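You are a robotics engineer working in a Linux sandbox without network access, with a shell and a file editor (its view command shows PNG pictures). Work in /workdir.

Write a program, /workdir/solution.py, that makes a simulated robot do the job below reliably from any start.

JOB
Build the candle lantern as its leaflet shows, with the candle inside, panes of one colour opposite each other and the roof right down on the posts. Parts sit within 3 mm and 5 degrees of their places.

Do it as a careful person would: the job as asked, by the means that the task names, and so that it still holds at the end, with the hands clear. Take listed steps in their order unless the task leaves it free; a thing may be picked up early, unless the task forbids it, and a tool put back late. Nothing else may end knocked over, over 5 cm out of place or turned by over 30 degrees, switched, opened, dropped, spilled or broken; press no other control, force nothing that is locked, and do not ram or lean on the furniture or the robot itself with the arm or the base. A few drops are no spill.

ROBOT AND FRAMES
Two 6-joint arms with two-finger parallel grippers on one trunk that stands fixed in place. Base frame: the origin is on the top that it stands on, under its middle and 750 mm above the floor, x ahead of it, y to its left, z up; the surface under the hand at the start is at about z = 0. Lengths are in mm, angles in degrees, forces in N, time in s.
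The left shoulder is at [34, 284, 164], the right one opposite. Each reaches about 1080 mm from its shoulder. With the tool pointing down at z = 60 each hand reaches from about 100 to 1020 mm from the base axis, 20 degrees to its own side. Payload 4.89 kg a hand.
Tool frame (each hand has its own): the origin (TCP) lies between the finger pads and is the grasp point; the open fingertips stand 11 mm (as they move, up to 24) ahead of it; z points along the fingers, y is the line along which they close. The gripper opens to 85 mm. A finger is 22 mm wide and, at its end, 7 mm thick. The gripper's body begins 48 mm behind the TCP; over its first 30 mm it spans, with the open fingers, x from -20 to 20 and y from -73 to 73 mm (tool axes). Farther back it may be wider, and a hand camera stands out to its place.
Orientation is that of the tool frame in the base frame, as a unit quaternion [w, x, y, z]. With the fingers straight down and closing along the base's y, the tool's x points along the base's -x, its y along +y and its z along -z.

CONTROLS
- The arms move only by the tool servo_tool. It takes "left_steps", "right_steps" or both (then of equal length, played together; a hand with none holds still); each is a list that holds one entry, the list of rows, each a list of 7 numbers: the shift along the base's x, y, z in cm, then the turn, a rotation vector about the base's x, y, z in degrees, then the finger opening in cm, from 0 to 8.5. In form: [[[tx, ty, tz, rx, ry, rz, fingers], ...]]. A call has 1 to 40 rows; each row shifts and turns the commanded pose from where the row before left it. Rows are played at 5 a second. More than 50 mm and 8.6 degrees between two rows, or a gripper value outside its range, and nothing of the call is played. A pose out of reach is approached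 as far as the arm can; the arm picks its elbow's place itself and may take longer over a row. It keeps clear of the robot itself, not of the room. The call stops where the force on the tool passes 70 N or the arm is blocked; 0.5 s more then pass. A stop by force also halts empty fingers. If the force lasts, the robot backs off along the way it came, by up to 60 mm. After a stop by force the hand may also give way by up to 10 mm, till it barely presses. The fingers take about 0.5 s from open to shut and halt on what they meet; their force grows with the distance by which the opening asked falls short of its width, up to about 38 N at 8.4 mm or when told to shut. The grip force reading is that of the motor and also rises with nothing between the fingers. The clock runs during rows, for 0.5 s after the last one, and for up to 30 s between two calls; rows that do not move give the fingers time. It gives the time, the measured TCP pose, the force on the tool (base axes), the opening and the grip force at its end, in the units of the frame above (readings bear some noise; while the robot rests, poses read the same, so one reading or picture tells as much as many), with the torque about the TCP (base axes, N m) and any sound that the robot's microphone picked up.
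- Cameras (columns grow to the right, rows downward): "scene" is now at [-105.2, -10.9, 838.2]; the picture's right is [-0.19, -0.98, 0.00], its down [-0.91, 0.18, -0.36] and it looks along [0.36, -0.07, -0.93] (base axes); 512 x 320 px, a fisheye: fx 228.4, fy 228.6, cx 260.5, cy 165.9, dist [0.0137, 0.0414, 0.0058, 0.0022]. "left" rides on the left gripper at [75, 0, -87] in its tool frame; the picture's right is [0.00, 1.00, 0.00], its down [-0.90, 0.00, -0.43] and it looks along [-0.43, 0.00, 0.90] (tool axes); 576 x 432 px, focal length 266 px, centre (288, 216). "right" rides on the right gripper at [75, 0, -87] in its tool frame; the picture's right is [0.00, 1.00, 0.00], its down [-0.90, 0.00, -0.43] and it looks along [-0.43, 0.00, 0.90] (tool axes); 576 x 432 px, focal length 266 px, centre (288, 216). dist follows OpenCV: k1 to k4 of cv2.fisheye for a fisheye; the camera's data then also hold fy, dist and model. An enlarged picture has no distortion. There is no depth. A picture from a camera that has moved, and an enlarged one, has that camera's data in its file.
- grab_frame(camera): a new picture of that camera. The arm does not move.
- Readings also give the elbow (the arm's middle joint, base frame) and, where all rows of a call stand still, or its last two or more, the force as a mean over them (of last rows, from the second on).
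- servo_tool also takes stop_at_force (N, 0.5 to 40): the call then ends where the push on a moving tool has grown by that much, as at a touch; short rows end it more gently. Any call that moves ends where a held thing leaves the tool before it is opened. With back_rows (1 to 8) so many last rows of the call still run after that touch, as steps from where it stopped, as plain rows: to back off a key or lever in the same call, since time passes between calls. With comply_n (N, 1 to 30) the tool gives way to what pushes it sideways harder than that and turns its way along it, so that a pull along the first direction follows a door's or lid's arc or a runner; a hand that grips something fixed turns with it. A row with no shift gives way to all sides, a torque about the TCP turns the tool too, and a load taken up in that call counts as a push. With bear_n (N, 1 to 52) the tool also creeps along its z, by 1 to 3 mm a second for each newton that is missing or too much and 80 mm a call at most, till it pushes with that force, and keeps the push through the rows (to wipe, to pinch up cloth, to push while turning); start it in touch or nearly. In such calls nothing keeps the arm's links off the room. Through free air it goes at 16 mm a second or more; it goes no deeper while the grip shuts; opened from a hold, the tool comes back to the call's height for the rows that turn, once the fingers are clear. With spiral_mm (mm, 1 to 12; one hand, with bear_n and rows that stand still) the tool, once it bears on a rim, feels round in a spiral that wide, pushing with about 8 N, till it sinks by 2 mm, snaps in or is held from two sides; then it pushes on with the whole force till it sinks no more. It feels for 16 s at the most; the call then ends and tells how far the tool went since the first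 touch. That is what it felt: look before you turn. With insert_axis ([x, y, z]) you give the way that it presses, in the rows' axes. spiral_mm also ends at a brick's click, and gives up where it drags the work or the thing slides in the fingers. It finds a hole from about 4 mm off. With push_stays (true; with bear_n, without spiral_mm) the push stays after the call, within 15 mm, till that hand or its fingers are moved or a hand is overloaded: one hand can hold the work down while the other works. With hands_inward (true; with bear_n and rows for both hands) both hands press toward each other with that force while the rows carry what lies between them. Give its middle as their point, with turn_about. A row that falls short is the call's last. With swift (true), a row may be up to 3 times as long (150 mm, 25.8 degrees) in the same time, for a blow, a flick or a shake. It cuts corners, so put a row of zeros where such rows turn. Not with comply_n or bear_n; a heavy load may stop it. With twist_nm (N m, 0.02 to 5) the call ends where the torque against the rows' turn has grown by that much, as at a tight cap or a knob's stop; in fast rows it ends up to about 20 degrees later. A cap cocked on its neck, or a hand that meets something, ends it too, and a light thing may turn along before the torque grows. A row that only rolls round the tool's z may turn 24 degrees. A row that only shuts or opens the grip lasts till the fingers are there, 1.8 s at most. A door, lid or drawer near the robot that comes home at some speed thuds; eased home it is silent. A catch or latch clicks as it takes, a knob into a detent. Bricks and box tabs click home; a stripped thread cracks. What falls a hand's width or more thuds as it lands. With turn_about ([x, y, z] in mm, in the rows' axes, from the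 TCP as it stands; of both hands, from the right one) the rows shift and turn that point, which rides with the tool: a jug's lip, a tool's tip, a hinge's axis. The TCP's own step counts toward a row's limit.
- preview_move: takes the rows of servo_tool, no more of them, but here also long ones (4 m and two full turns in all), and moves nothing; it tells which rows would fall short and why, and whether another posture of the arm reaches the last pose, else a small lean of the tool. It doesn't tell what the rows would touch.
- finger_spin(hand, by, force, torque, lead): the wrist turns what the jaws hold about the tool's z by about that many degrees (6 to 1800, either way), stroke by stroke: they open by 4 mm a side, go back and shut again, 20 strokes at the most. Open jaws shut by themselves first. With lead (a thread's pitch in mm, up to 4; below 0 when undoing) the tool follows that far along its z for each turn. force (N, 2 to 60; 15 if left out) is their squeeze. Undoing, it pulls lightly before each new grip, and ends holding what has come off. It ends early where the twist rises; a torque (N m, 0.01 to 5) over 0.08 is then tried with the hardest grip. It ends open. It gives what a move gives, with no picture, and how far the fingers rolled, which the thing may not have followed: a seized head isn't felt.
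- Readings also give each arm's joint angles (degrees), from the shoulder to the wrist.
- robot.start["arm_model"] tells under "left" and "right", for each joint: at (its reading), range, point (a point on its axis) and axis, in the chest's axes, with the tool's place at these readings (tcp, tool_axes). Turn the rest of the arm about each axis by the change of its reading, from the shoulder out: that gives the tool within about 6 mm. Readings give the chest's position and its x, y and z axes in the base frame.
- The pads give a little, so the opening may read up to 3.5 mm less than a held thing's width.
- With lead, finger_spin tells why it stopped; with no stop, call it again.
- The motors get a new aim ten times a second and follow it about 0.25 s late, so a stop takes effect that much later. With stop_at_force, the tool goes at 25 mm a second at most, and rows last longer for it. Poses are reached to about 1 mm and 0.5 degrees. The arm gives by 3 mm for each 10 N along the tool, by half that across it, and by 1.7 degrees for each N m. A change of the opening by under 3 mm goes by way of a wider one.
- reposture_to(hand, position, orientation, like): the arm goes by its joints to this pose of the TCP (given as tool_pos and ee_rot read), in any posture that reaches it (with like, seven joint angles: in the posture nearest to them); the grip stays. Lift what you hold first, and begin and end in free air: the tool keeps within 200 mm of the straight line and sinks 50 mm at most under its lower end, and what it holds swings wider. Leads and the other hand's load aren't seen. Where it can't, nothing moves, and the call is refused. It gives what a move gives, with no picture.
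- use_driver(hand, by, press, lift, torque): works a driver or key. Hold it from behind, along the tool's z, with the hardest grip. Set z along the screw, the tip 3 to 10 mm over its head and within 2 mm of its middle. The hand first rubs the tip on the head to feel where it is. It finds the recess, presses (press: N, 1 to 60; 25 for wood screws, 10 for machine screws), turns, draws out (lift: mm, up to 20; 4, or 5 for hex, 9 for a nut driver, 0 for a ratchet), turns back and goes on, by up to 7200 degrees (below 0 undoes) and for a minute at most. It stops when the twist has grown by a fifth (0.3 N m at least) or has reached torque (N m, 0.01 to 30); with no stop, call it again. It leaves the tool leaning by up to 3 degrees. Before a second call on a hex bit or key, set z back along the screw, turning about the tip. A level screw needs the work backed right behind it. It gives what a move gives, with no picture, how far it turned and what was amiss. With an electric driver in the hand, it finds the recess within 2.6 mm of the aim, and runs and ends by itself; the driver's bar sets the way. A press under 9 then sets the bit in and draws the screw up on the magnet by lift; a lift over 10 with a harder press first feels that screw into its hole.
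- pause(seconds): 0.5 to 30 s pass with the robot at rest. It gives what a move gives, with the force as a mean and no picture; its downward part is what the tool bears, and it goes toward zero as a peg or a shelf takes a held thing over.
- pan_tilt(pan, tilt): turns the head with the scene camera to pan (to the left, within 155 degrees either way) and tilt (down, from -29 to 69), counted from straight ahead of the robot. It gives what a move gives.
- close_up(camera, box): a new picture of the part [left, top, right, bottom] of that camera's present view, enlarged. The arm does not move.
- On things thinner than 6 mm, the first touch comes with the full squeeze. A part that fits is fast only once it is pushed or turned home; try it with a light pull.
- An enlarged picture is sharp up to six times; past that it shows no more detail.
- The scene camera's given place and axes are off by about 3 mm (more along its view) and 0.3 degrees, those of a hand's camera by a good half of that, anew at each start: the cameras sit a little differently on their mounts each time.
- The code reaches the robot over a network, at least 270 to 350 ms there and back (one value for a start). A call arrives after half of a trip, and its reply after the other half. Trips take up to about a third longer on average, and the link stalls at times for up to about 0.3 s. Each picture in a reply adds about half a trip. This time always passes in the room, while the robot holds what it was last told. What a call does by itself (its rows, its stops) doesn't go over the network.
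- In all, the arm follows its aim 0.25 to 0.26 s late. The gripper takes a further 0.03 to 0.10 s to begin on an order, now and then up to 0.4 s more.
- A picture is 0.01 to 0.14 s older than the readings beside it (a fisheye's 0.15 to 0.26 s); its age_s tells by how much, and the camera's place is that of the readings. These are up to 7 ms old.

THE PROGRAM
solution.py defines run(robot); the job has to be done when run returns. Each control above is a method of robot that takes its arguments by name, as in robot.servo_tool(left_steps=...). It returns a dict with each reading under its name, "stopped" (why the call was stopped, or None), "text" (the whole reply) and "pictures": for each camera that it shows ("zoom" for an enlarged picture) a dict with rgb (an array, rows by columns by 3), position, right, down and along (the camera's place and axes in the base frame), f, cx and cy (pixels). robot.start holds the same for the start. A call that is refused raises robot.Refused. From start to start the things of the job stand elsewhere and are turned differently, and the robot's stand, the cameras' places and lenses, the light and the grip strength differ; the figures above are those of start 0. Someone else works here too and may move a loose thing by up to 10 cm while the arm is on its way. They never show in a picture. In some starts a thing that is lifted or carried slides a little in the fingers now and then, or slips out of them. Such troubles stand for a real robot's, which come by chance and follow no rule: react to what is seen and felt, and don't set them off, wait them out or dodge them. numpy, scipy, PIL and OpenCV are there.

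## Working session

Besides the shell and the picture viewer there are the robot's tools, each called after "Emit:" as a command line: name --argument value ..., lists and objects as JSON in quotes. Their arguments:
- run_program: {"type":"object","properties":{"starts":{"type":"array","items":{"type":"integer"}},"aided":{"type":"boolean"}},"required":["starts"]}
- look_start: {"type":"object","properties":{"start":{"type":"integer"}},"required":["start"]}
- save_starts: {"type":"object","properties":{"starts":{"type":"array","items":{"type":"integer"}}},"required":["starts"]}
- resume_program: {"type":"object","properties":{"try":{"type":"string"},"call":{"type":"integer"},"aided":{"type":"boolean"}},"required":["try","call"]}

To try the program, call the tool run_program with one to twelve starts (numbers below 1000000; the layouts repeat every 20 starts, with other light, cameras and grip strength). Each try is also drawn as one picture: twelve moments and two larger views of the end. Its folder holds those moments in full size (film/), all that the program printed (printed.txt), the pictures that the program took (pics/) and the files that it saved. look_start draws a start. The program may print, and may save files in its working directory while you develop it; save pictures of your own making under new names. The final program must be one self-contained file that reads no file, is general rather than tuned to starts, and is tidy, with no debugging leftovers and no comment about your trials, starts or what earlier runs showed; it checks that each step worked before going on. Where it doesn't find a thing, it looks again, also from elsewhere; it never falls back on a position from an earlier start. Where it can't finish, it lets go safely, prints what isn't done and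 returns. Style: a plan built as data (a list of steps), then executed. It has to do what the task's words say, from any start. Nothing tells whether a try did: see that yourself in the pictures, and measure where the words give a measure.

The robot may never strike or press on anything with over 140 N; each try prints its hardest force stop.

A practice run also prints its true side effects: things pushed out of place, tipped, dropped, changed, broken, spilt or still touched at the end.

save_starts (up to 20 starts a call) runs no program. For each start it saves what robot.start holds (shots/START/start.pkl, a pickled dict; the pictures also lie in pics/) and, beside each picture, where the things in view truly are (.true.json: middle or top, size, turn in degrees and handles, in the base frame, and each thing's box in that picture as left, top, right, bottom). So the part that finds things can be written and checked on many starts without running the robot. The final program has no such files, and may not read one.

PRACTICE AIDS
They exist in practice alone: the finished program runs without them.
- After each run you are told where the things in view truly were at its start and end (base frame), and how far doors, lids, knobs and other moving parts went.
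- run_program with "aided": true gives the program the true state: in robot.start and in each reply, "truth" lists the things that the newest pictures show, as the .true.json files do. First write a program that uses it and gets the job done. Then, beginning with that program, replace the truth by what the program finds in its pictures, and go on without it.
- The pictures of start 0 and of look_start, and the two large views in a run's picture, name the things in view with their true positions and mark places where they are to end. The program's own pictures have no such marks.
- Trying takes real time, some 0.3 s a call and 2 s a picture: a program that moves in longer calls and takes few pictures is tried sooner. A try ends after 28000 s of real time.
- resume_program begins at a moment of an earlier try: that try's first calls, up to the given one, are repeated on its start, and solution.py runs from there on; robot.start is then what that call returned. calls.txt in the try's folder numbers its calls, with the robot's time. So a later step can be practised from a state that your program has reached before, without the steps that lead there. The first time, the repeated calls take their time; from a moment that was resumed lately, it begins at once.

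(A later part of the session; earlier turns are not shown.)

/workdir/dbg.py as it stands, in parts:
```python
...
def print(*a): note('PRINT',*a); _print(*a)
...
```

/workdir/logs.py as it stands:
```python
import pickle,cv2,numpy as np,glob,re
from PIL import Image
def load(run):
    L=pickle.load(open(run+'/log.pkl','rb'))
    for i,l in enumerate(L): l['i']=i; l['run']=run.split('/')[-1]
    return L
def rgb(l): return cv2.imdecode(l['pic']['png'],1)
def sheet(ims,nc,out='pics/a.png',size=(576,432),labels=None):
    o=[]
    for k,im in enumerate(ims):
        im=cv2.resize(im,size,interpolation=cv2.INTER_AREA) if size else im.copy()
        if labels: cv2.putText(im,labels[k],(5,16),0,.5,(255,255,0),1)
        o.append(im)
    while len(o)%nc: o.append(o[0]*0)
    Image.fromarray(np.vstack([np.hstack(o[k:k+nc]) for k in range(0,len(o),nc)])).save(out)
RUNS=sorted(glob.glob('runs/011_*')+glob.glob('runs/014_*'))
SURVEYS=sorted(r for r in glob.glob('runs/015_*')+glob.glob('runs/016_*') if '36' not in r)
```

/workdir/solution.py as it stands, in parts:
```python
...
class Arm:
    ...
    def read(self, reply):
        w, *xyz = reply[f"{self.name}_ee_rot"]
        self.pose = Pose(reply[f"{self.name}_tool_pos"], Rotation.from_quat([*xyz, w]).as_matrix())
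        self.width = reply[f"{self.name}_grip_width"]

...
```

View /workdir/pics/a.png

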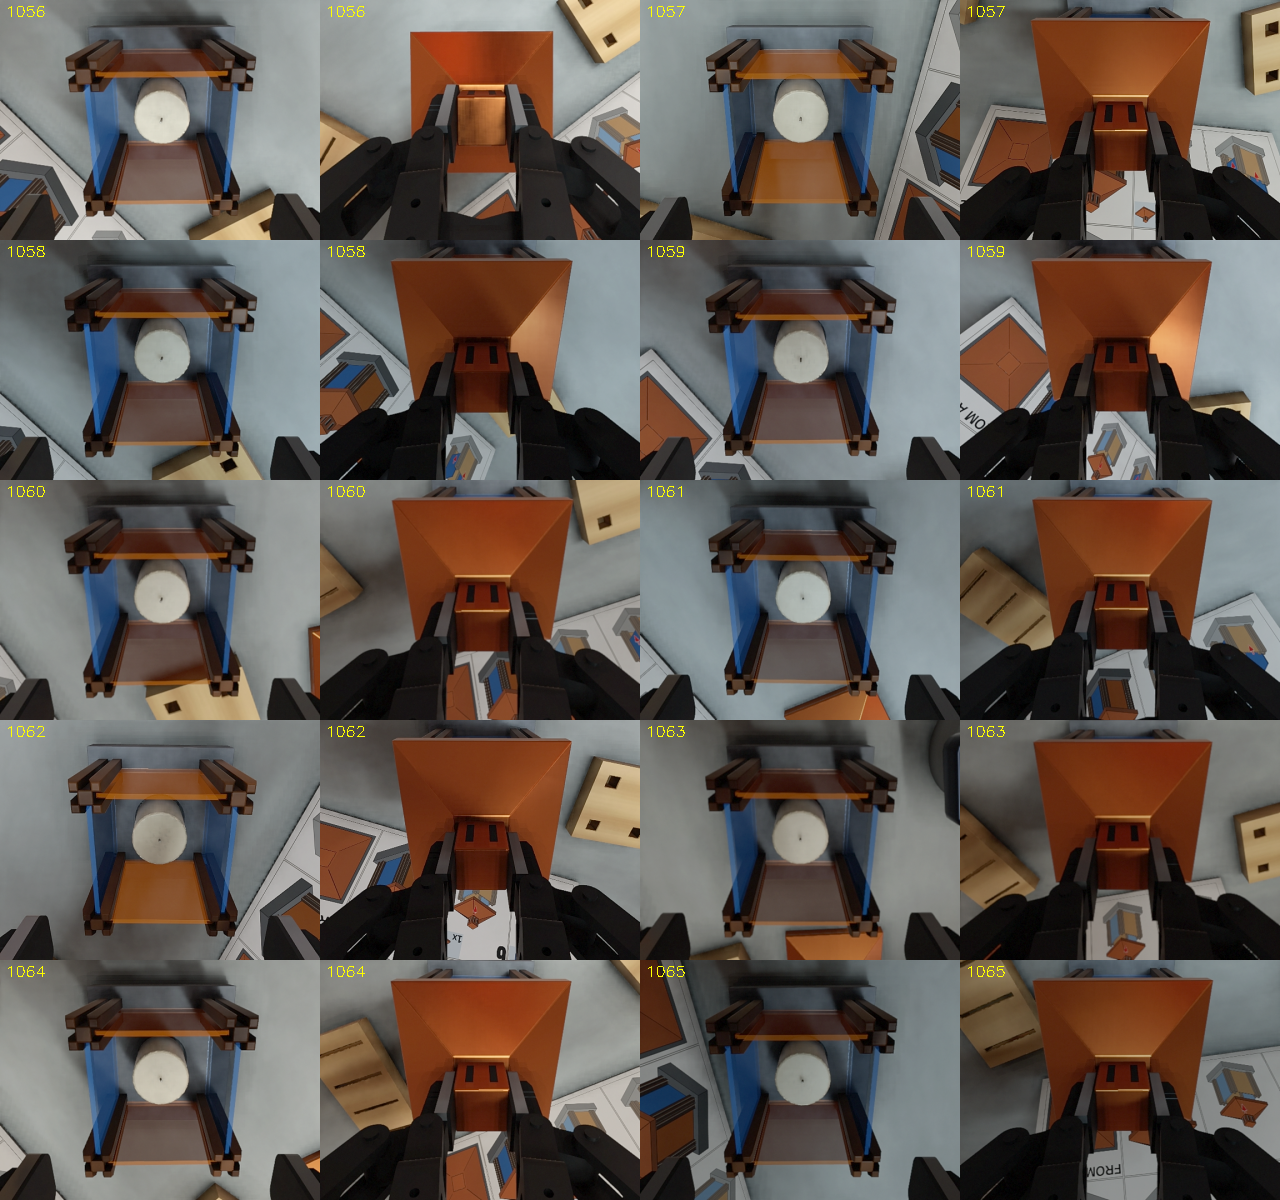

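Emit:
run_program --starts '[1066,1067,1068,1069,1070,1071,1072,1073,1074,1075]'

```text
start 1066: the program ran to its end; ended at 687 s after 456 calls; force stops 0; side effects: none; picture: runs/068_start1066/film.png
truly, at the start (base frame, mm): lantern base middle [311.0, 25.0, 14.0], turned -13.0 degrees; lantern post middle [410.0, 225.0, 69.0], turned -59.0 degrees; lantern post middle [379.0, 277.0, 69.0], turned -59.0 degrees; lantern post middle [328.0, 245.0, 69.0], turned -59.0 degrees; lantern post middle [359.0, 194.0, 69.0], turned -59.0 degrees; lantern pane middle [334.0, -231.0, 56.0], turned -96.0 degrees; lantern pane middle [382.0, -236.0, 56.0], turned -96.0 degrees; lantern pane middle [477.0, -246.0, 56.0], turned -96.0 degrees; lantern pane middle [429.0, -241.0, 56.0], turned -96.0 degrees; lantern candle middle [251.0, -95.0, 28.0], turned 119.0 degrees; lantern roof middle [148.0, 70.0, 32.0], turned 106.0 degrees; wick rod middle [419.0, 416.0, 71.0], turned 90.0 degrees; wick rod middle [417.0, 472.0, 71.0], turned 90.0 degrees; lantern leaflet middle [625.0, -25.0, 133.0], turned -89.0 degrees; wick rod middle [361.0, 472.0, 71.0], turned 90.0 degrees; pane block middle [405.0, -238.0, 13.0], turned -96.0 degrees
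truly, at the end (base frame, mm): lantern base middle [311.0, 25.0, 14.0], turned -13.0 degrees; lantern post middle [341.0, -23.0, 69.0], turned -102.0 degrees; lantern post middle [281.0, 73.0, 69.0], turned -102.0 degrees; lantern post middle [359.0, 55.0, 69.0], turned -103.0 degrees; lantern post middle [263.0, -5.0, 69.0], turned -103.0 degrees; lantern pane middle [302.0, -14.0, 76.0], turned 167.0 degrees; lantern pane middle [272.0, 34.0, 76.0], turned -103.0 degrees; lantern pane middle [321.0, 64.0, 76.0], turned 167.0 degrees; lantern pane middle [350.0, 16.0, 76.0], turned -103.0 degrees; lantern candle middle [310.0, 25.0, 51.0], turned 117.0 degrees; lantern roof middle [312.0, 25.0, 152.0], turned 77.0 degrees; wick rod middle [419.0, 416.0, 71.0], turned 90.0 degrees; wick rod middle [363.0, 418.0, 71.0], turned 90.0 degrees; wick rod middle [361.0, 472.0, 71.0], turned 90.0 degrees; pane block middle [405.0, -238.0, 13.0], turned -96.0 degrees; post block middle [369.0, 236.0, 14.0], turned -58.0 degrees
The lantern is built.

start 1067: the program ran to its end; ended at 671 s after 450 calls; force stops 0; side effects: none; picture: runs/068_start1067/film.png
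truly, at the start (base frame, mm): lantern base middle [284.0, -32.0, 14.0], turned 49.0 degrees; lantern post middle [413.0, 101.0, 69.0], turned -112.0 degrees; lantern post middle [436.0, 156.0, 69.0], turned -112.0 degrees; lantern post middle [380.0, 179.0, 69.0], turned -112.0 degrees; lantern post middle [358.0, 123.0, 69.0], turned -112.0 degrees; lantern pane middle [288.0, -209.0, 56.0], turned -125.0 degrees; lantern pane middle [328.0, -237.0, 56.0], turned -125.0 degrees; lantern pane middle [407.0, -292.0, 56.0], turned -125.0 degrees; lantern pane middle [367.0, -264.0, 56.0], turned -125.0 degrees; lantern candle middle [160.0, -69.0, 28.0], turned -28.0 degrees; lantern roof middle [143.0, 151.0, 32.0], turned -58.0 degrees; lantern leaflet middle [585.0, -56.0, 133.0], turned -92.0 degrees; pane block middle [348.0, -251.0, 13.0], turned -125.0 degrees; post block middle [397.0, 140.0, 14.0], turned -112.0 degrees; wick rod middle [369.0, 416.0, 71.0], turned 90.0 degrees; wick rod middle [313.0, 418.0, 71.0], turned 90.0 degrees
truly, at the end (base frame, mm): lantern base middle [284.0, -32.0, 14.0], turned 49.0 degrees; lantern post middle [288.0, -88.0, 69.0], turned -131.0 degrees; lantern post middle [341.0, -27.0, 69.0], turned -131.0 degrees; lantern post middle [280.0, 25.0, 69.0], turned -131.0 degrees; lantern post middle [228.0, -36.0, 69.0], turned -131.0 degrees; lantern pane middle [310.0, -1.0, 76.0], turned 139.0 degrees; lantern pane middle [314.0, -58.0, 76.0], turned -131.0 degrees; lantern pane middle [254.0, -4.0, 76.0], turned -131.0 degrees; lantern candle middle [284.0, -32.0, 51.0], turned -45.0 degrees; lantern roof middle [285.0, -31.0, 152.0], turned -131.0 degrees; wick rod middle [369.0, 416.0, 71.0], turned 90.0 degrees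; wick rod middle [313.0, 418.0, 71.0], turned 90.0 degrees; wick rod middle [367.0, 472.0, 71.0], turned 90.0 degrees; wick rod middle [311.0, 472.0, 71.0], turned 90.0 degrees; pane block middle [347.0, -250.0, 13.0], turned -125.0 degrees; lantern leaflet middle [585.0, -56.0, 133.0], turned -92.0 degrees
The lantern is built.

start 1068: the program ran to its end; ended at 771 s after 498 calls; force stops 0; side effects: none; picture: runs/068_start1068/film.png
truly, at the start (base frame, mm): lantern base middle [289.0, -70.0, 14.0], turned 4.0 degrees; lantern post middle [415.0, 142.0, 69.0], turned -97.0 degrees; lantern post middle [422.0, 201.0, 69.0], turned -97.0 degrees; lantern post middle [363.0, 208.0, 69.0], turned -97.0 degrees; lantern post middle [356.0, 149.0, 69.0], turned -97.0 degrees; lantern pane middle [201.0, -330.0, 56.0], turned -63.0 degrees; lantern pane middle [244.0, -309.0, 56.0], turned -63.0 degrees; lantern pane middle [329.0, -265.0, 56.0], turned -63.0 degrees; lantern pane middle [286.0, -287.0, 56.0], turned -63.0 degrees; lantern candle middle [143.0, -149.0, 28.0], turned 76.0 degrees; lantern roof middle [182.0, 98.0, 32.0], turned -7.0 degrees; lantern leaflet middle [542.0, -173.0, 133.0], turned -76.0 degrees; post block middle [389.0, 175.0, 14.0], turned -97.0 degrees; wick rod middle [313.0, 368.0, 71.0], turned 90.0 degrees; wick rod middle [311.0, 422.0, 71.0], turned 90.0 degrees; pane block middle [265.0, -298.0, 13.0], turned -63.0 degrees
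truly, at the end (base frame, mm): lantern base middle [289.0, -70.0, 14.0], turned 4.0 degrees; lantern post middle [332.0, -107.0, 69.0], turned -86.0 degrees; lantern post middle [252.0, -113.0, 69.0], turned -86.0 degrees; lantern post middle [246.0, -33.0, 69.0], turned -86.0 degrees; lantern post middle [326.0, -27.0, 69.0], turned -86.0 degrees; lantern pane middle [291.0, -110.0, 76.0], turned 4.0 degrees; lantern pane middle [249.0, -74.0, 76.0], turned 94.0 degrees; lantern candle middle [289.0, -71.0, 51.0], turned 175.0 degrees; lantern roof middle [289.0, -69.0, 152.0], turned 4.0 degrees; wick rod middle [369.0, 366.0, 71.0], turned 90.0 degrees; wick rod middle [367.0, 422.0, 71.0], turned 90.0 degrees; wick rod middle [313.0, 368.0, 71.0], turned 90.0 degrees; lantern leaflet middle [542.0, -173.0, 133.0], turned -76.0 degrees; wick rod middle [311.0, 422.0, 71.0], turned 90.0 degrees; post block middle [389.0, 176.0, 14.0], turned -97.0 degrees; rod block middle [340.0, 395.0, 20.0], turned -90.0 degrees
The lantern is built.

start 1069: the program ran to its end; ended at 642 s after 440 calls; force stops 0; side effects: none; picture: runs/068_start1069/film.png
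truly, at the start (base frame, mm): lantern base middle [412.0, -20.0, 14.0], turned 141.0 degrees; lantern post middle [433.0, 210.0, 69.0], turned -84.0 degrees; lantern post middle [427.0, 270.0, 69.0], turned -84.0 degrees; lantern post middle [368.0, 264.0, 69.0], turned -84.0 degrees; lantern post middle [374.0, 204.0, 69.0], turned -84.0 degrees; lantern pane middle [298.0, -194.0, 56.0], turned -109.0 degrees; lantern pane middle [343.0, -210.0, 56.0], turned -109.0 degrees; lantern pane middle [434.0, -242.0, 56.0], turned -109.0 degrees; lantern pane middle [388.0, -226.0, 56.0], turned -109.0 degrees; lantern candle middle [195.0, -4.0, 28.0], turned 58.0 degrees; lantern roof middle [210.0, 226.0, 32.0], turned -60.0 degrees; lantern leaflet middle [623.0, 13.0, 133.0], turned -85.0 degrees; wick rod middle [419.0, 416.0, 71.0], turned 90.0 degrees; wick rod middle [417.0, 472.0, 71.0], turned 90.0 degrees; pane block middle [366.0, -218.0, 13.0], turned -109.0 degrees; post block middle [400.0, 237.0, 14.0], turned -84.0 degrees
truly, at the end (base frame, mm): lantern base middle [412.0, -20.0, 14.0], turned 141.0 degrees; lantern post middle [418.0, -76.0, 69.0], turned -128.0 degrees; lantern post middle [468.0, -14.0, 69.0], turned -129.0 degrees; lantern post middle [406.0, 37.0, 69.0], turned -129.0 degrees; lantern post middle [356.0, -26.0, 69.0], turned -129.0 degrees; lantern pane middle [387.0, -51.0, 76.0], turned 141.0 degrees; lantern pane middle [381.0, 6.0, 76.0], turned -129.0 degrees; lantern pane middle [437.0, 12.0, 76.0], turned 141.0 degrees; lantern pane middle [443.0, -44.0, 76.0], turned -129.0 degrees; lantern candle middle [412.0, -19.0, 51.0], turned 61.0 degrees; lantern roof middle [412.0, -21.0, 152.0], turned -129.0 degrees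; wick rod middle [419.0, 416.0, 71.0], turned 90.0 degrees; wick rod middle [363.0, 418.0, 71.0], turned 90.0 degrees; wick rod middle [361.0, 472.0, 71.0], turned 90.0 degrees; post block middle [400.0, 237.0, 14.0], turned -84.0 degrees; pane block middle [366.0, -219.0, 13.0], turned -109.0 degrees
The lantern is built.

start 1070: the program ran to its end; ended at 735 s after 471 calls; force stops 0; side effects: none; picture: runs/068_start1070/film.png
truly, at the start (base frame, mm): lantern base middle [264.0, -40.0, 14.0], turned -60.0 degrees; lantern post middle [286.0, 106.0, 69.0], turned -88.0 degrees; lantern post middle [283.0, 166.0, 69.0], turned -88.0 degrees; lantern post middle [223.0, 164.0, 69.0], turned -88.0 degrees; lantern post middle [226.0, 104.0, 69.0], turned -88.0 degrees; lantern pane middle [174.0, -242.0, 56.0], turned -97.0 degrees; lantern pane middle [221.0, -248.0, 56.0], turned -97.0 degrees; lantern pane middle [317.0, -259.0, 56.0], turned -97.0 degrees; lantern pane middle [269.0, -253.0, 56.0], turned -97.0 degrees; lantern candle middle [80.0, -68.0, 28.0], turned 102.0 degrees; lantern roof middle [55.0, 129.0, 32.0], turned 166.0 degrees; lantern leaflet middle [473.0, -30.0, 133.0], turned -93.0 degrees; post block middle [254.0, 135.0, 14.0], turned -88.0 degrees; pane block middle [245.0, -250.0, 13.0], turned -97.0 degrees; rod block middle [240.0, 445.0, 20.0], turned -90.0 degrees
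truly, at the end (base frame, mm): lantern base middle [264.0, -40.0, 14.0], turned -60.0 degrees; lantern post middle [250.0, -95.0, 69.0], turned -150.0 degrees; lantern post middle [209.0, -25.0, 69.0], turned -150.0 degrees; lantern post middle [278.0, 15.0, 69.0], turned -150.0 degrees; lantern post middle [319.0, -54.0, 69.0], turned -60.0 degrees; lantern pane middle [244.0, -5.0, 76.0], turned 30.0 degrees; lantern pane middle [298.0, -19.0, 76.0], turned 121.0 degrees; lantern pane middle [285.0, -74.0, 76.0], turned -149.0 degrees; lantern pane middle [229.0, -59.0, 76.0], turned -60.0 degrees; lantern candle middle [263.0, -40.0, 51.0], turned -146.0 degrees; lantern roof middle [265.0, -40.0, 152.0], turned 120.0 degrees; wick rod middle [269.0, 416.0, 71.0], turned 90.0 degrees; wick rod middle [267.0, 472.0, 71.0], turned 90.0 degrees; lantern leaflet middle [473.0, -30.0, 133.0], turned -93.0 degrees; wick rod middle [212.0, 418.0, 71.0], turned 90.0 degrees; wick rod middle [211.0, 472.0, 71.0], turned 90.0 degrees
The lantern is built.

start 1071: the program ran to its end; ended at 714 s after 462 calls; force stops 0; side effects: none; picture: runs/068_start1071/film.png
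truly, at the start (base frame, mm): lantern base middle [219.0, -89.0, 14.0], turned -140.0 degrees; lantern post middle [355.0, 76.0, 69.0], turned -93.0 degrees; lantern post middle [358.0, 136.0, 69.0], turned -93.0 degrees; lantern post middle [298.0, 140.0, 69.0], turned -93.0 degrees; lantern post middle [295.0, 80.0, 69.0], turned -93.0 degrees; lantern pane middle [226.0, -261.0, 56.0], turned -89.0 degrees; lantern pane middle [274.0, -260.0, 56.0], turned -89.0 degrees; lantern pane middle [370.0, -258.0, 56.0], turned -89.0 degrees; lantern pane middle [322.0, -259.0, 56.0], turned -89.0 degrees; lantern candle middle [119.0, -227.0, 28.0], turned -38.0 degrees; lantern roof middle [170.0, 167.0, 32.0], turned -106.0 degrees; lantern leaflet middle [516.0, -86.0, 133.0], turned -88.0 degrees; pane block middle [298.0, -260.0, 13.0], turned -89.0 degrees; post block middle [327.0, 108.0, 14.0], turned -93.0 degrees; wick rod middle [319.0, 366.0, 71.0], turned 90.0 degrees; wick rod middle [263.0, 368.0, 71.0], turned 90.0 degrees
truly, at the end (base frame, mm): lantern base middle [219.0, -89.0, 14.0], turned -140.0 degrees; lantern post middle [213.0, -146.0, 69.0], turned -140.0 degrees; lantern post middle [162.0, -84.0, 69.0], turned -139.0 degrees; lantern post middle [224.0, -33.0, 69.0], turned -140.0 degrees; lantern post middle [275.0, -94.0, 69.0], turned -140.0 degrees; lantern pane middle [192.0, -58.0, 76.0], turned 40.0 degrees; lantern pane middle [249.0, -63.0, 76.0], turned 130.0 degrees; lantern pane middle [244.0, -120.0, 76.0], turned -140.0 degrees; lantern pane middle [188.0, -115.0, 76.0], turned -50.0 degrees; lantern candle middle [218.0, -89.0, 51.0], turned 13.0 degrees; lantern roof middle [218.0, -89.0, 152.0], turned 130.0 degrees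; wick rod middle [319.0, 366.0, 71.0], turned 90.0 degrees; wick rod middle [317.0, 422.0, 71.0], turned 90.0 degrees; wick rod middle [263.0, 368.0, 71.0], turned 90.0 degrees; lantern leaflet middle [516.0, -86.0, 133.0], turned -88.0 degrees; wick rod middle [261.0, 422.0, 71.0], turned 90.0 degrees
roof down on the posts: the roof has moved
The lantern is built.

start 1072: the program ran to its end; ended at 736 s after 495 calls; force stops 0; side effects: none; picture: runs/068_start1072/film.png
truly, at the start (base frame, mm): lantern base middle [369.0, -26.0, 14.0], turned -123.0 degrees; lantern post middle [403.0, 194.0, 69.0], turned -87.0 degrees; lantern post middle [399.0, 253.0, 69.0], turned -87.0 degrees; lantern post middle [340.0, 250.0, 69.0], turned -87.0 degrees; lantern post middle [343.0, 190.0, 69.0], turned -87.0 degrees; lantern pane middle [256.0, -265.0, 56.0], turned -86.0 degrees; lantern pane middle [303.0, -261.0, 56.0], turned -86.0 degrees; lantern pane middle [399.0, -254.0, 56.0], turned -86.0 degrees; lantern pane middle [351.0, -258.0, 56.0], turned -86.0 degrees; lantern candle middle [122.0, -96.0, 28.0], turned -124.0 degrees; lantern roof middle [87.0, 136.0, 32.0], turned 121.0 degrees; lantern leaflet middle [597.0, -59.0, 133.0], turned -92.0 degrees; post block middle [371.0, 222.0, 14.0], turned -87.0 degrees; wick rod middle [369.0, 416.0, 71.0], turned 90.0 degrees; wick rod middle [313.0, 418.0, 71.0], turned 90.0 degrees; wick rod middle [367.0, 472.0, 71.0], turned 90.0 degrees
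truly, at the end (base frame, mm): lantern base middle [369.0, -26.0, 14.0], turned -123.0 degrees; lantern post middle [380.0, -82.0, 69.0], turned -123.0 degrees; lantern post middle [424.0, -15.0, 69.0], turned -123.0 degrees; lantern post middle [357.0, 29.0, 69.0], turned -124.0 degrees; lantern post middle [313.0, -38.0, 69.0], turned -124.0 degrees; lantern pane middle [346.0, -59.0, 76.0], turned -33.0 degrees; lantern pane middle [335.0, -5.0, 76.0], turned 57.0 degrees; lantern pane middle [390.0, 7.0, 76.0], turned -33.0 degrees; lantern pane middle [402.0, -49.0, 76.0], turned 57.0 degrees; lantern candle middle [369.0, -26.0, 51.0], turned -109.0 degrees; lantern roof middle [368.0, -26.0, 152.0], turned 147.0 degrees; wick rod middle [369.0, 416.0, 71.0], turned 90.0 degrees; wick rod middle [313.0, 418.0, 71.0], turned 90.0 degrees; wick rod middle [367.0, 472.0, 71.0], turned 90.0 degrees; wick rod middle [311.0, 472.0, 71.0], turned 90.0 degrees; post block middle [371.0, 221.0, 14.0], turned -87.0 degrees
blue pane 1 between the posts: the pane slid in the fingers
roof down on the posts: the left arm stopped short: stopped in row 10 (left hand): the held thing left the tool; the commanded pose is now the measured one
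The lantern is built.

start 1073: the program ran to its end; ended at 724 s after 470 calls; force stops 0; side effects: none; picture: runs/068_start1073/film.png
truly, at the start (base frame, mm): lantern base middle [418.0, -29.0, 14.0], turned 152.0 degrees; lantern post middle [458.0, 223.0, 69.0], turned -68.0 degrees; lantern post middle [435.0, 279.0, 69.0], turned -68.0 degrees; lantern post middle [379.0, 256.0, 69.0], turned -68.0 degrees; lantern post middle [402.0, 200.0, 69.0], turned -68.0 degrees; lantern pane middle [276.0, -211.0, 56.0], turned -99.0 degrees; lantern pane middle [324.0, -219.0, 56.0], turned -99.0 degrees; lantern pane middle [418.0, -234.0, 56.0], turned -99.0 degrees; lantern pane middle [371.0, -226.0, 56.0], turned -99.0 degrees; lantern candle middle [259.0, 19.0, 28.0], turned 30.0 degrees; lantern roof middle [139.0, 91.0, 32.0], turned -149.0 degrees; wick rod middle [419.0, 416.0, 71.0], turned 90.0 degrees; post block middle [418.0, 240.0, 14.0], turned -68.0 degrees; wick rod middle [363.0, 418.0, 71.0], turned 90.0 degrees; wick rod middle [417.0, 472.0, 71.0], turned 90.0 degrees; wick rod middle [361.0, 472.0, 71.0], turned 90.0 degrees
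truly, at the end (base frame, mm): lantern base middle [418.0, -29.0, 14.0], turned 152.0 degrees; lantern post middle [434.0, -83.0, 69.0], turned -118.0 degrees; lantern post middle [364.0, -45.0, 69.0], turned -119.0 degrees; lantern post middle [402.0, 25.0, 69.0], turned -118.0 degrees; lantern post middle [472.0, -12.0, 69.0], turned -118.0 degrees; lantern pane middle [399.0, -64.0, 76.0], turned 152.0 degrees; lantern pane middle [383.0, -11.0, 76.0], turned -119.0 degrees; lantern pane middle [437.0, 6.0, 76.0], turned 152.0 degrees; lantern pane middle [453.0, -47.0, 76.0], turned -119.0 degrees; lantern candle middle [418.0, -29.0, 51.0], turned 37.0 degrees; lantern roof middle [419.0, -29.0, 152.0], turned 151.0 degrees; wick rod middle [419.0, 416.0, 71.0], turned 90.0 degrees; wick rod middle [363.0, 418.0, 71.0], turned 90.0 degrees; wick rod middle [361.0, 472.0, 71.0], turned 90.0 degrees; post block middle [419.0, 239.0, 14.0], turned -68.0 degrees; pane block middle [347.0, -222.0, 13.0], turned -99.0 degrees
roof down on the posts: the roof has left the fingers
roof down on the posts: the left arm stopped short: stopped in row 1 (right hand): the held thing left the tool; the commanded pose is now the measured one
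The lantern is built.

start 1074: the program ran to its end; ended at 694 s after 457 calls; force stops 0; side effects: none; picture: runs/068_start1074/film.png
truly, at the start (base frame, mm): lantern base middle [394.0, -44.0, 14.0], turned 171.0 degrees; lantern post middle [451.0, 122.0, 69.0], turned -93.0 degrees; lantern post middle [455.0, 182.0, 69.0], turned -93.0 degrees; lantern post middle [395.0, 185.0, 69.0], turned -93.0 degrees; lantern post middle [392.0, 126.0, 69.0], turned -93.0 degrees; lantern pane middle [236.0, -220.0, 56.0], turned -87.0 degrees; lantern pane middle [284.0, -217.0, 56.0], turned -87.0 degrees; lantern pane middle [380.0, -212.0, 56.0], turned -87.0 degrees; lantern pane middle [332.0, -215.0, 56.0], turned -87.0 degrees; lantern candle middle [283.0, -120.0, 28.0], turned 62.0 degrees; lantern roof middle [207.0, 38.0, 32.0], turned 132.0 degrees; post block middle [423.0, 154.0, 14.0], turned -93.0 degrees; wick rod middle [419.0, 416.0, 71.0], turned 90.0 degrees; lantern leaflet middle [612.0, -38.0, 133.0], turned -89.0 degrees; wick rod middle [362.0, 418.0, 71.0], turned 90.0 degrees; wick rod middle [417.0, 472.0, 71.0], turned 90.0 degrees
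truly, at the end (base frame, mm): lantern base middle [394.0, -44.0, 14.0], turned 171.0 degrees; lantern post middle [427.0, -89.0, 69.0], turned -99.0 degrees; lantern post middle [349.0, -77.0, 69.0], turned -98.0 degrees; lantern post middle [361.0, 2.0, 69.0], turned -99.0 degrees; lantern post middle [440.0, -10.0, 69.0], turned -99.0 degrees; lantern pane middle [400.0, -4.0, 76.0], turned -9.0 degrees; lantern pane middle [355.0, -38.0, 76.0], turned -99.0 degrees; lantern pane middle [388.0, -83.0, 76.0], turned 171.0 degrees; lantern pane middle [433.0, -49.0, 76.0], turned -99.0 degrees; lantern candle middle [394.0, -44.0, 51.0], turned 54.0 degrees; lantern roof middle [395.0, -44.0, 152.0], turned 81.0 degrees; wick rod middle [419.0, 416.0, 71.0], turned 90.0 degrees; wick rod middle [362.0, 418.0, 71.0], turned 90.0 degrees; wick rod middle [361.0, 472.0, 71.0], turned 90.0 degrees; post block middle [423.0, 154.0, 14.0], turned -93.0 degrees; rod block middle [390.0, 445.0, 20.0], turned -90.0 degrees
The lantern is built.

start 1075: the program ran to its end; ended at 687 s after 449 calls; force stops 0; side effects: none; picture: runs/068_start1075/film.png
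truly, at the start (base frame, mm): lantern base middle [373.0, -24.0, 14.0], turned -100.0 degrees; lantern post middle [464.0, 116.0, 69.0], turned -83.0 degrees; lantern post middle [457.0, 175.0, 69.0], turned -83.0 degrees; lantern post middle [398.0, 169.0, 69.0], turned -83.0 degrees; lantern post middle [405.0, 109.0, 69.0], turned -83.0 degrees; lantern pane middle [261.0, -257.0, 56.0], turned -88.0 degrees; lantern pane middle [309.0, -255.0, 56.0], turned -88.0 degrees; lantern pane middle [405.0, -252.0, 56.0], turned -88.0 degrees; lantern pane middle [357.0, -254.0, 56.0], turned -88.0 degrees; lantern candle middle [215.0, -26.0, 28.0], turned -67.0 degrees; lantern roof middle [189.0, 146.0, 32.0], turned 103.0 degrees; wick rod middle [419.0, 416.0, 71.0], turned 90.0 degrees; wick rod middle [363.0, 418.0, 71.0], turned 90.0 degrees; post block middle [431.0, 142.0, 14.0], turned -83.0 degrees; wick rod middle [417.0, 472.0, 71.0], turned 90.0 degrees; pane block middle [333.0, -254.0, 13.0], turned -88.0 degrees
truly, at the end (base frame, mm): lantern base middle [373.0, -24.0, 14.0], turned -100.0 degrees; lantern post middle [405.0, -71.0, 69.0], turned -100.0 degrees; lantern post middle [326.0, -56.0, 69.0], turned -100.0 degrees; lantern post middle [340.0, 23.0, 69.0], turned -100.0 degrees; lantern post middle [419.0, 8.0, 69.0], turned -100.0 degrees; lantern pane middle [366.0, -64.0, 76.0], turned 170.0 degrees; lantern pane middle [333.0, -17.0, 76.0], turned -100.0 degrees; lantern pane middle [380.0, 15.0, 76.0], turned -10.0 degrees; lantern candle middle [373.0, -23.0, 51.0], turned -59.0 degrees; lantern roof middle [372.0, -23.0, 152.0], turned 80.0 degrees; wick rod middle [419.0, 416.0, 71.0], turned 90.0 degrees; wick rod middle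 [363.0, 418.0, 71.0], turned 90.0 degrees; wick rod middle [361.0, 472.0, 71.0], turned 90.0 degrees; pane block middle [332.0, -254.0, 13.0], turned -88.0 degrees; post block middle [430.0, 143.0, 14.0], turned -84.0 degrees; rod block middle [390.0, 445.0, 20.0], turned -90.0 degrees
The lantern is built.
```

```bash
cd /workdir; cmp solution.py solution_067.keep && echo same; cat > t88.py <<'E'
from logs import *
import sys
ims=[];lab=[]
for r in sorted(glob.glob(sys.argv[1])):
    Z=sorted(glob.glob(r+'/pics/*zoom*.png'),key=lambda f:int(f.split('/')[-1].split('_')[0]))
    I=[np.array(Image.open(f).convert('RGB')) for f in Z[-24:]]
    def blue(im):
        a=im.astype(float)+15; h,w=a.shape[:2]; m=(a[...,2]/a[...,0]>1.9)[h//4:3*h//4]; return min(m[:,w//5:2*w//5].mean(),m[:,3*w//5:4*w//5].mean())
    for im in (max(I,key=blue),I[-1]):
        ims.append(np.clip(255*(im/255)**.7,0,255).astype(np.uint8)); lab.append(r[-4:])
sheet(ims,4,size=(320,240),labels=lab)
E
python3 t88.py 'runs/068*'
```

```text
same
```

View /workdir/pics/a.png

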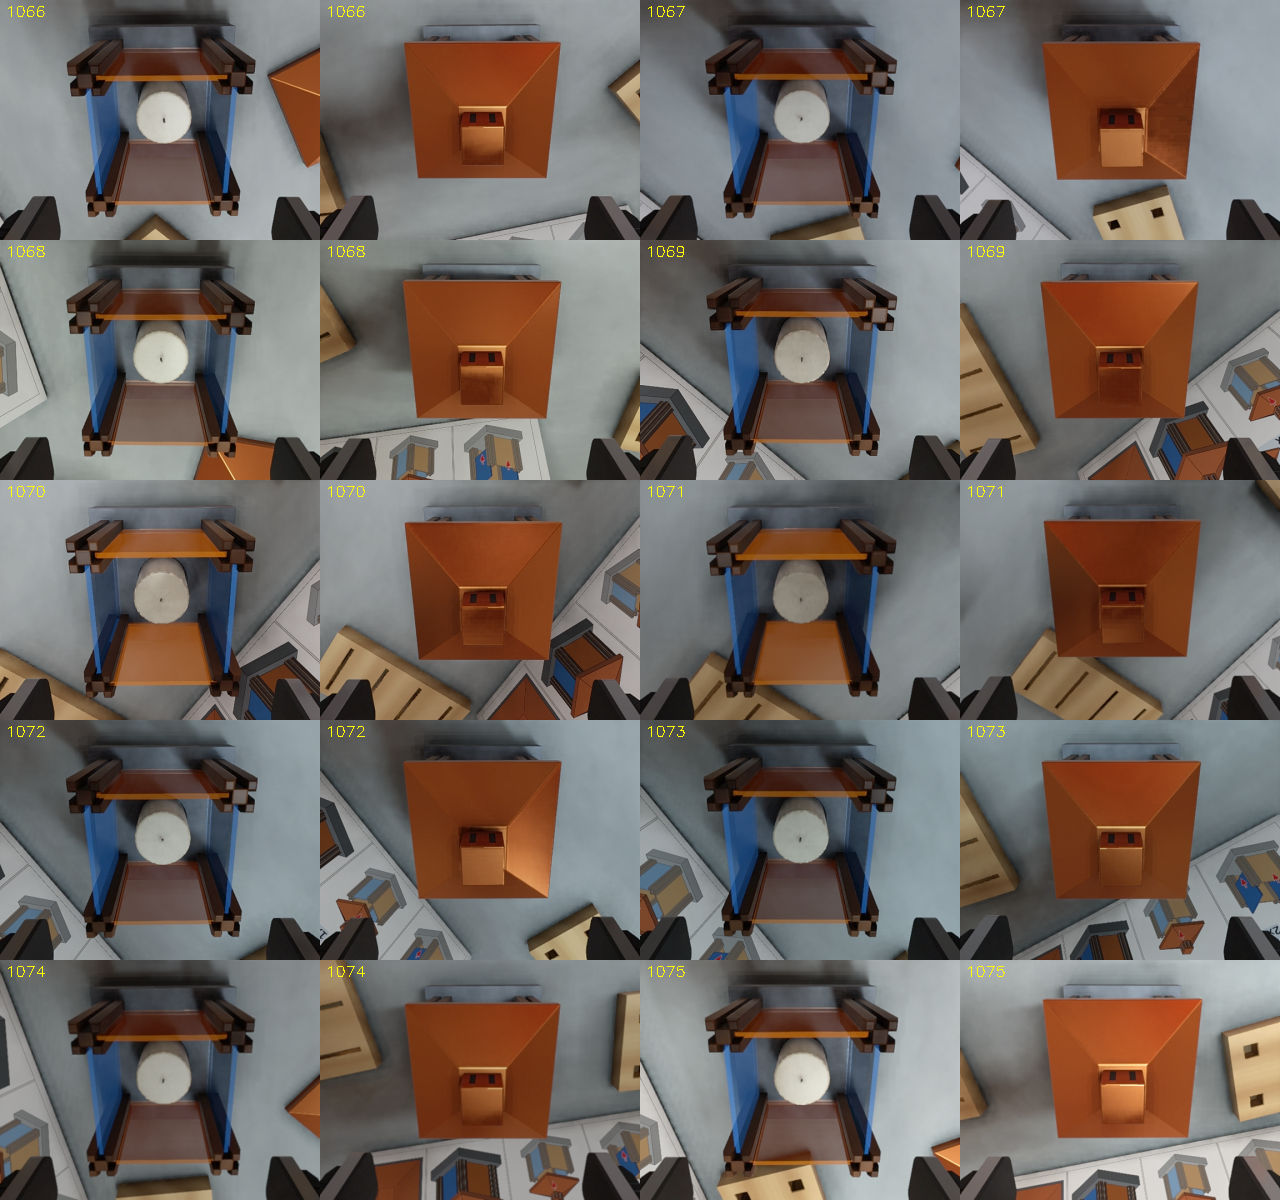

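View /workdir/runs/068_start1073/film.png

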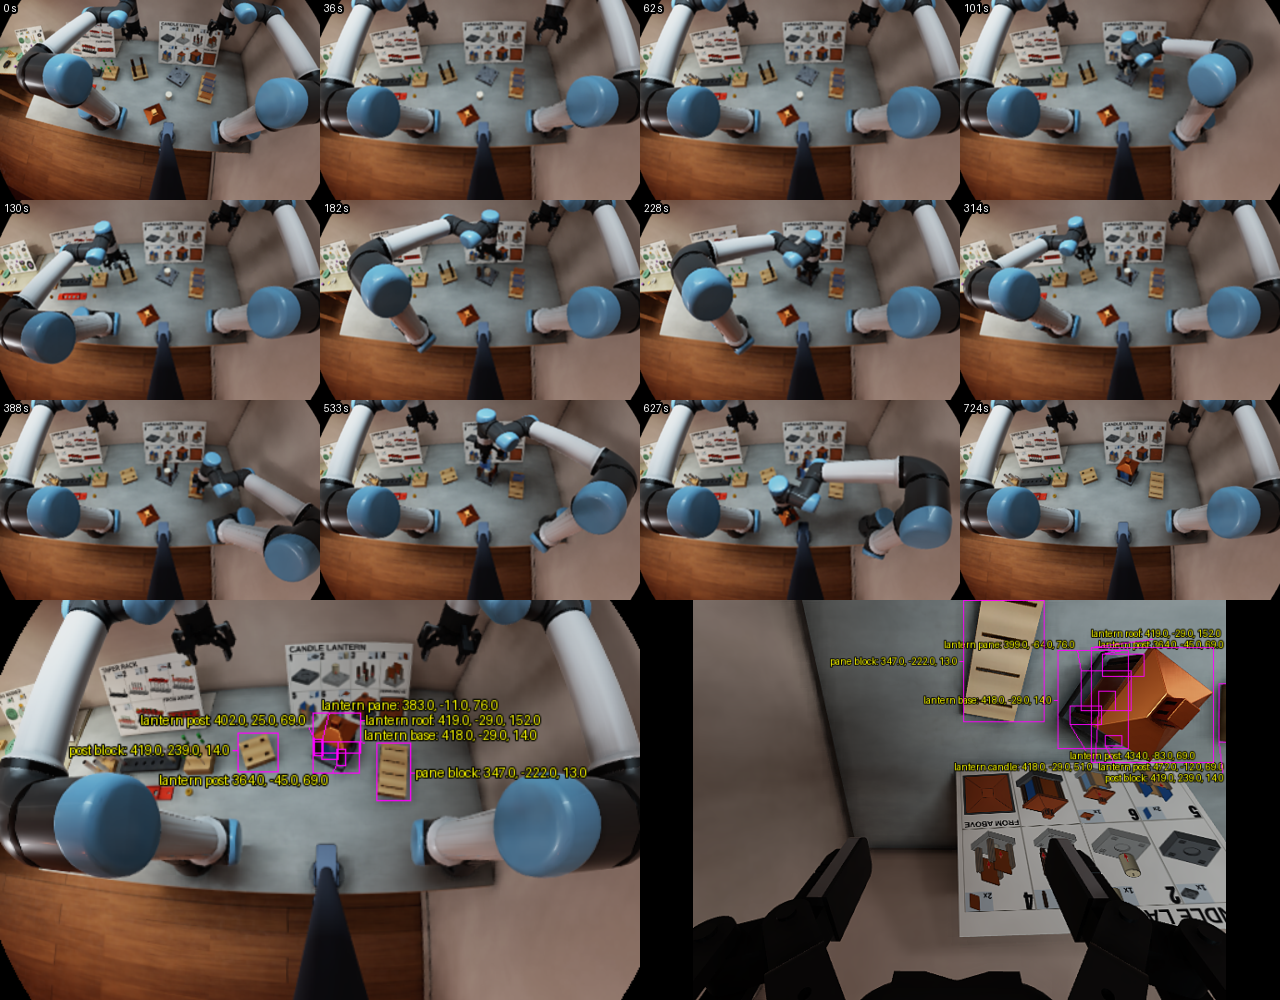

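```bash
cd /workdir && cmp solution.py solution_067.keep && echo identical && python -c "import ast;ast.parse(open('solution.py').read());print('parses')" && wc -l solution.py && grep -nE "open\(|pickle|truth|imwrite|\.save\(|np\.load" solution.py | head; grep -nE "^(import|from) " solution.py
```

```text
identical
parses
1673 solution.py
8:import heapq
9:import itertools
10:from contextlib import contextmanager
11:from dataclasses import dataclass, field, replace
12:from functools import cache
14:import cv2
15:import numpy as np
16:from scipy.optimize import least_squares
17:from scipy.spatial import ConvexHull
18:from scipy.spatial.transform import Rotation
```

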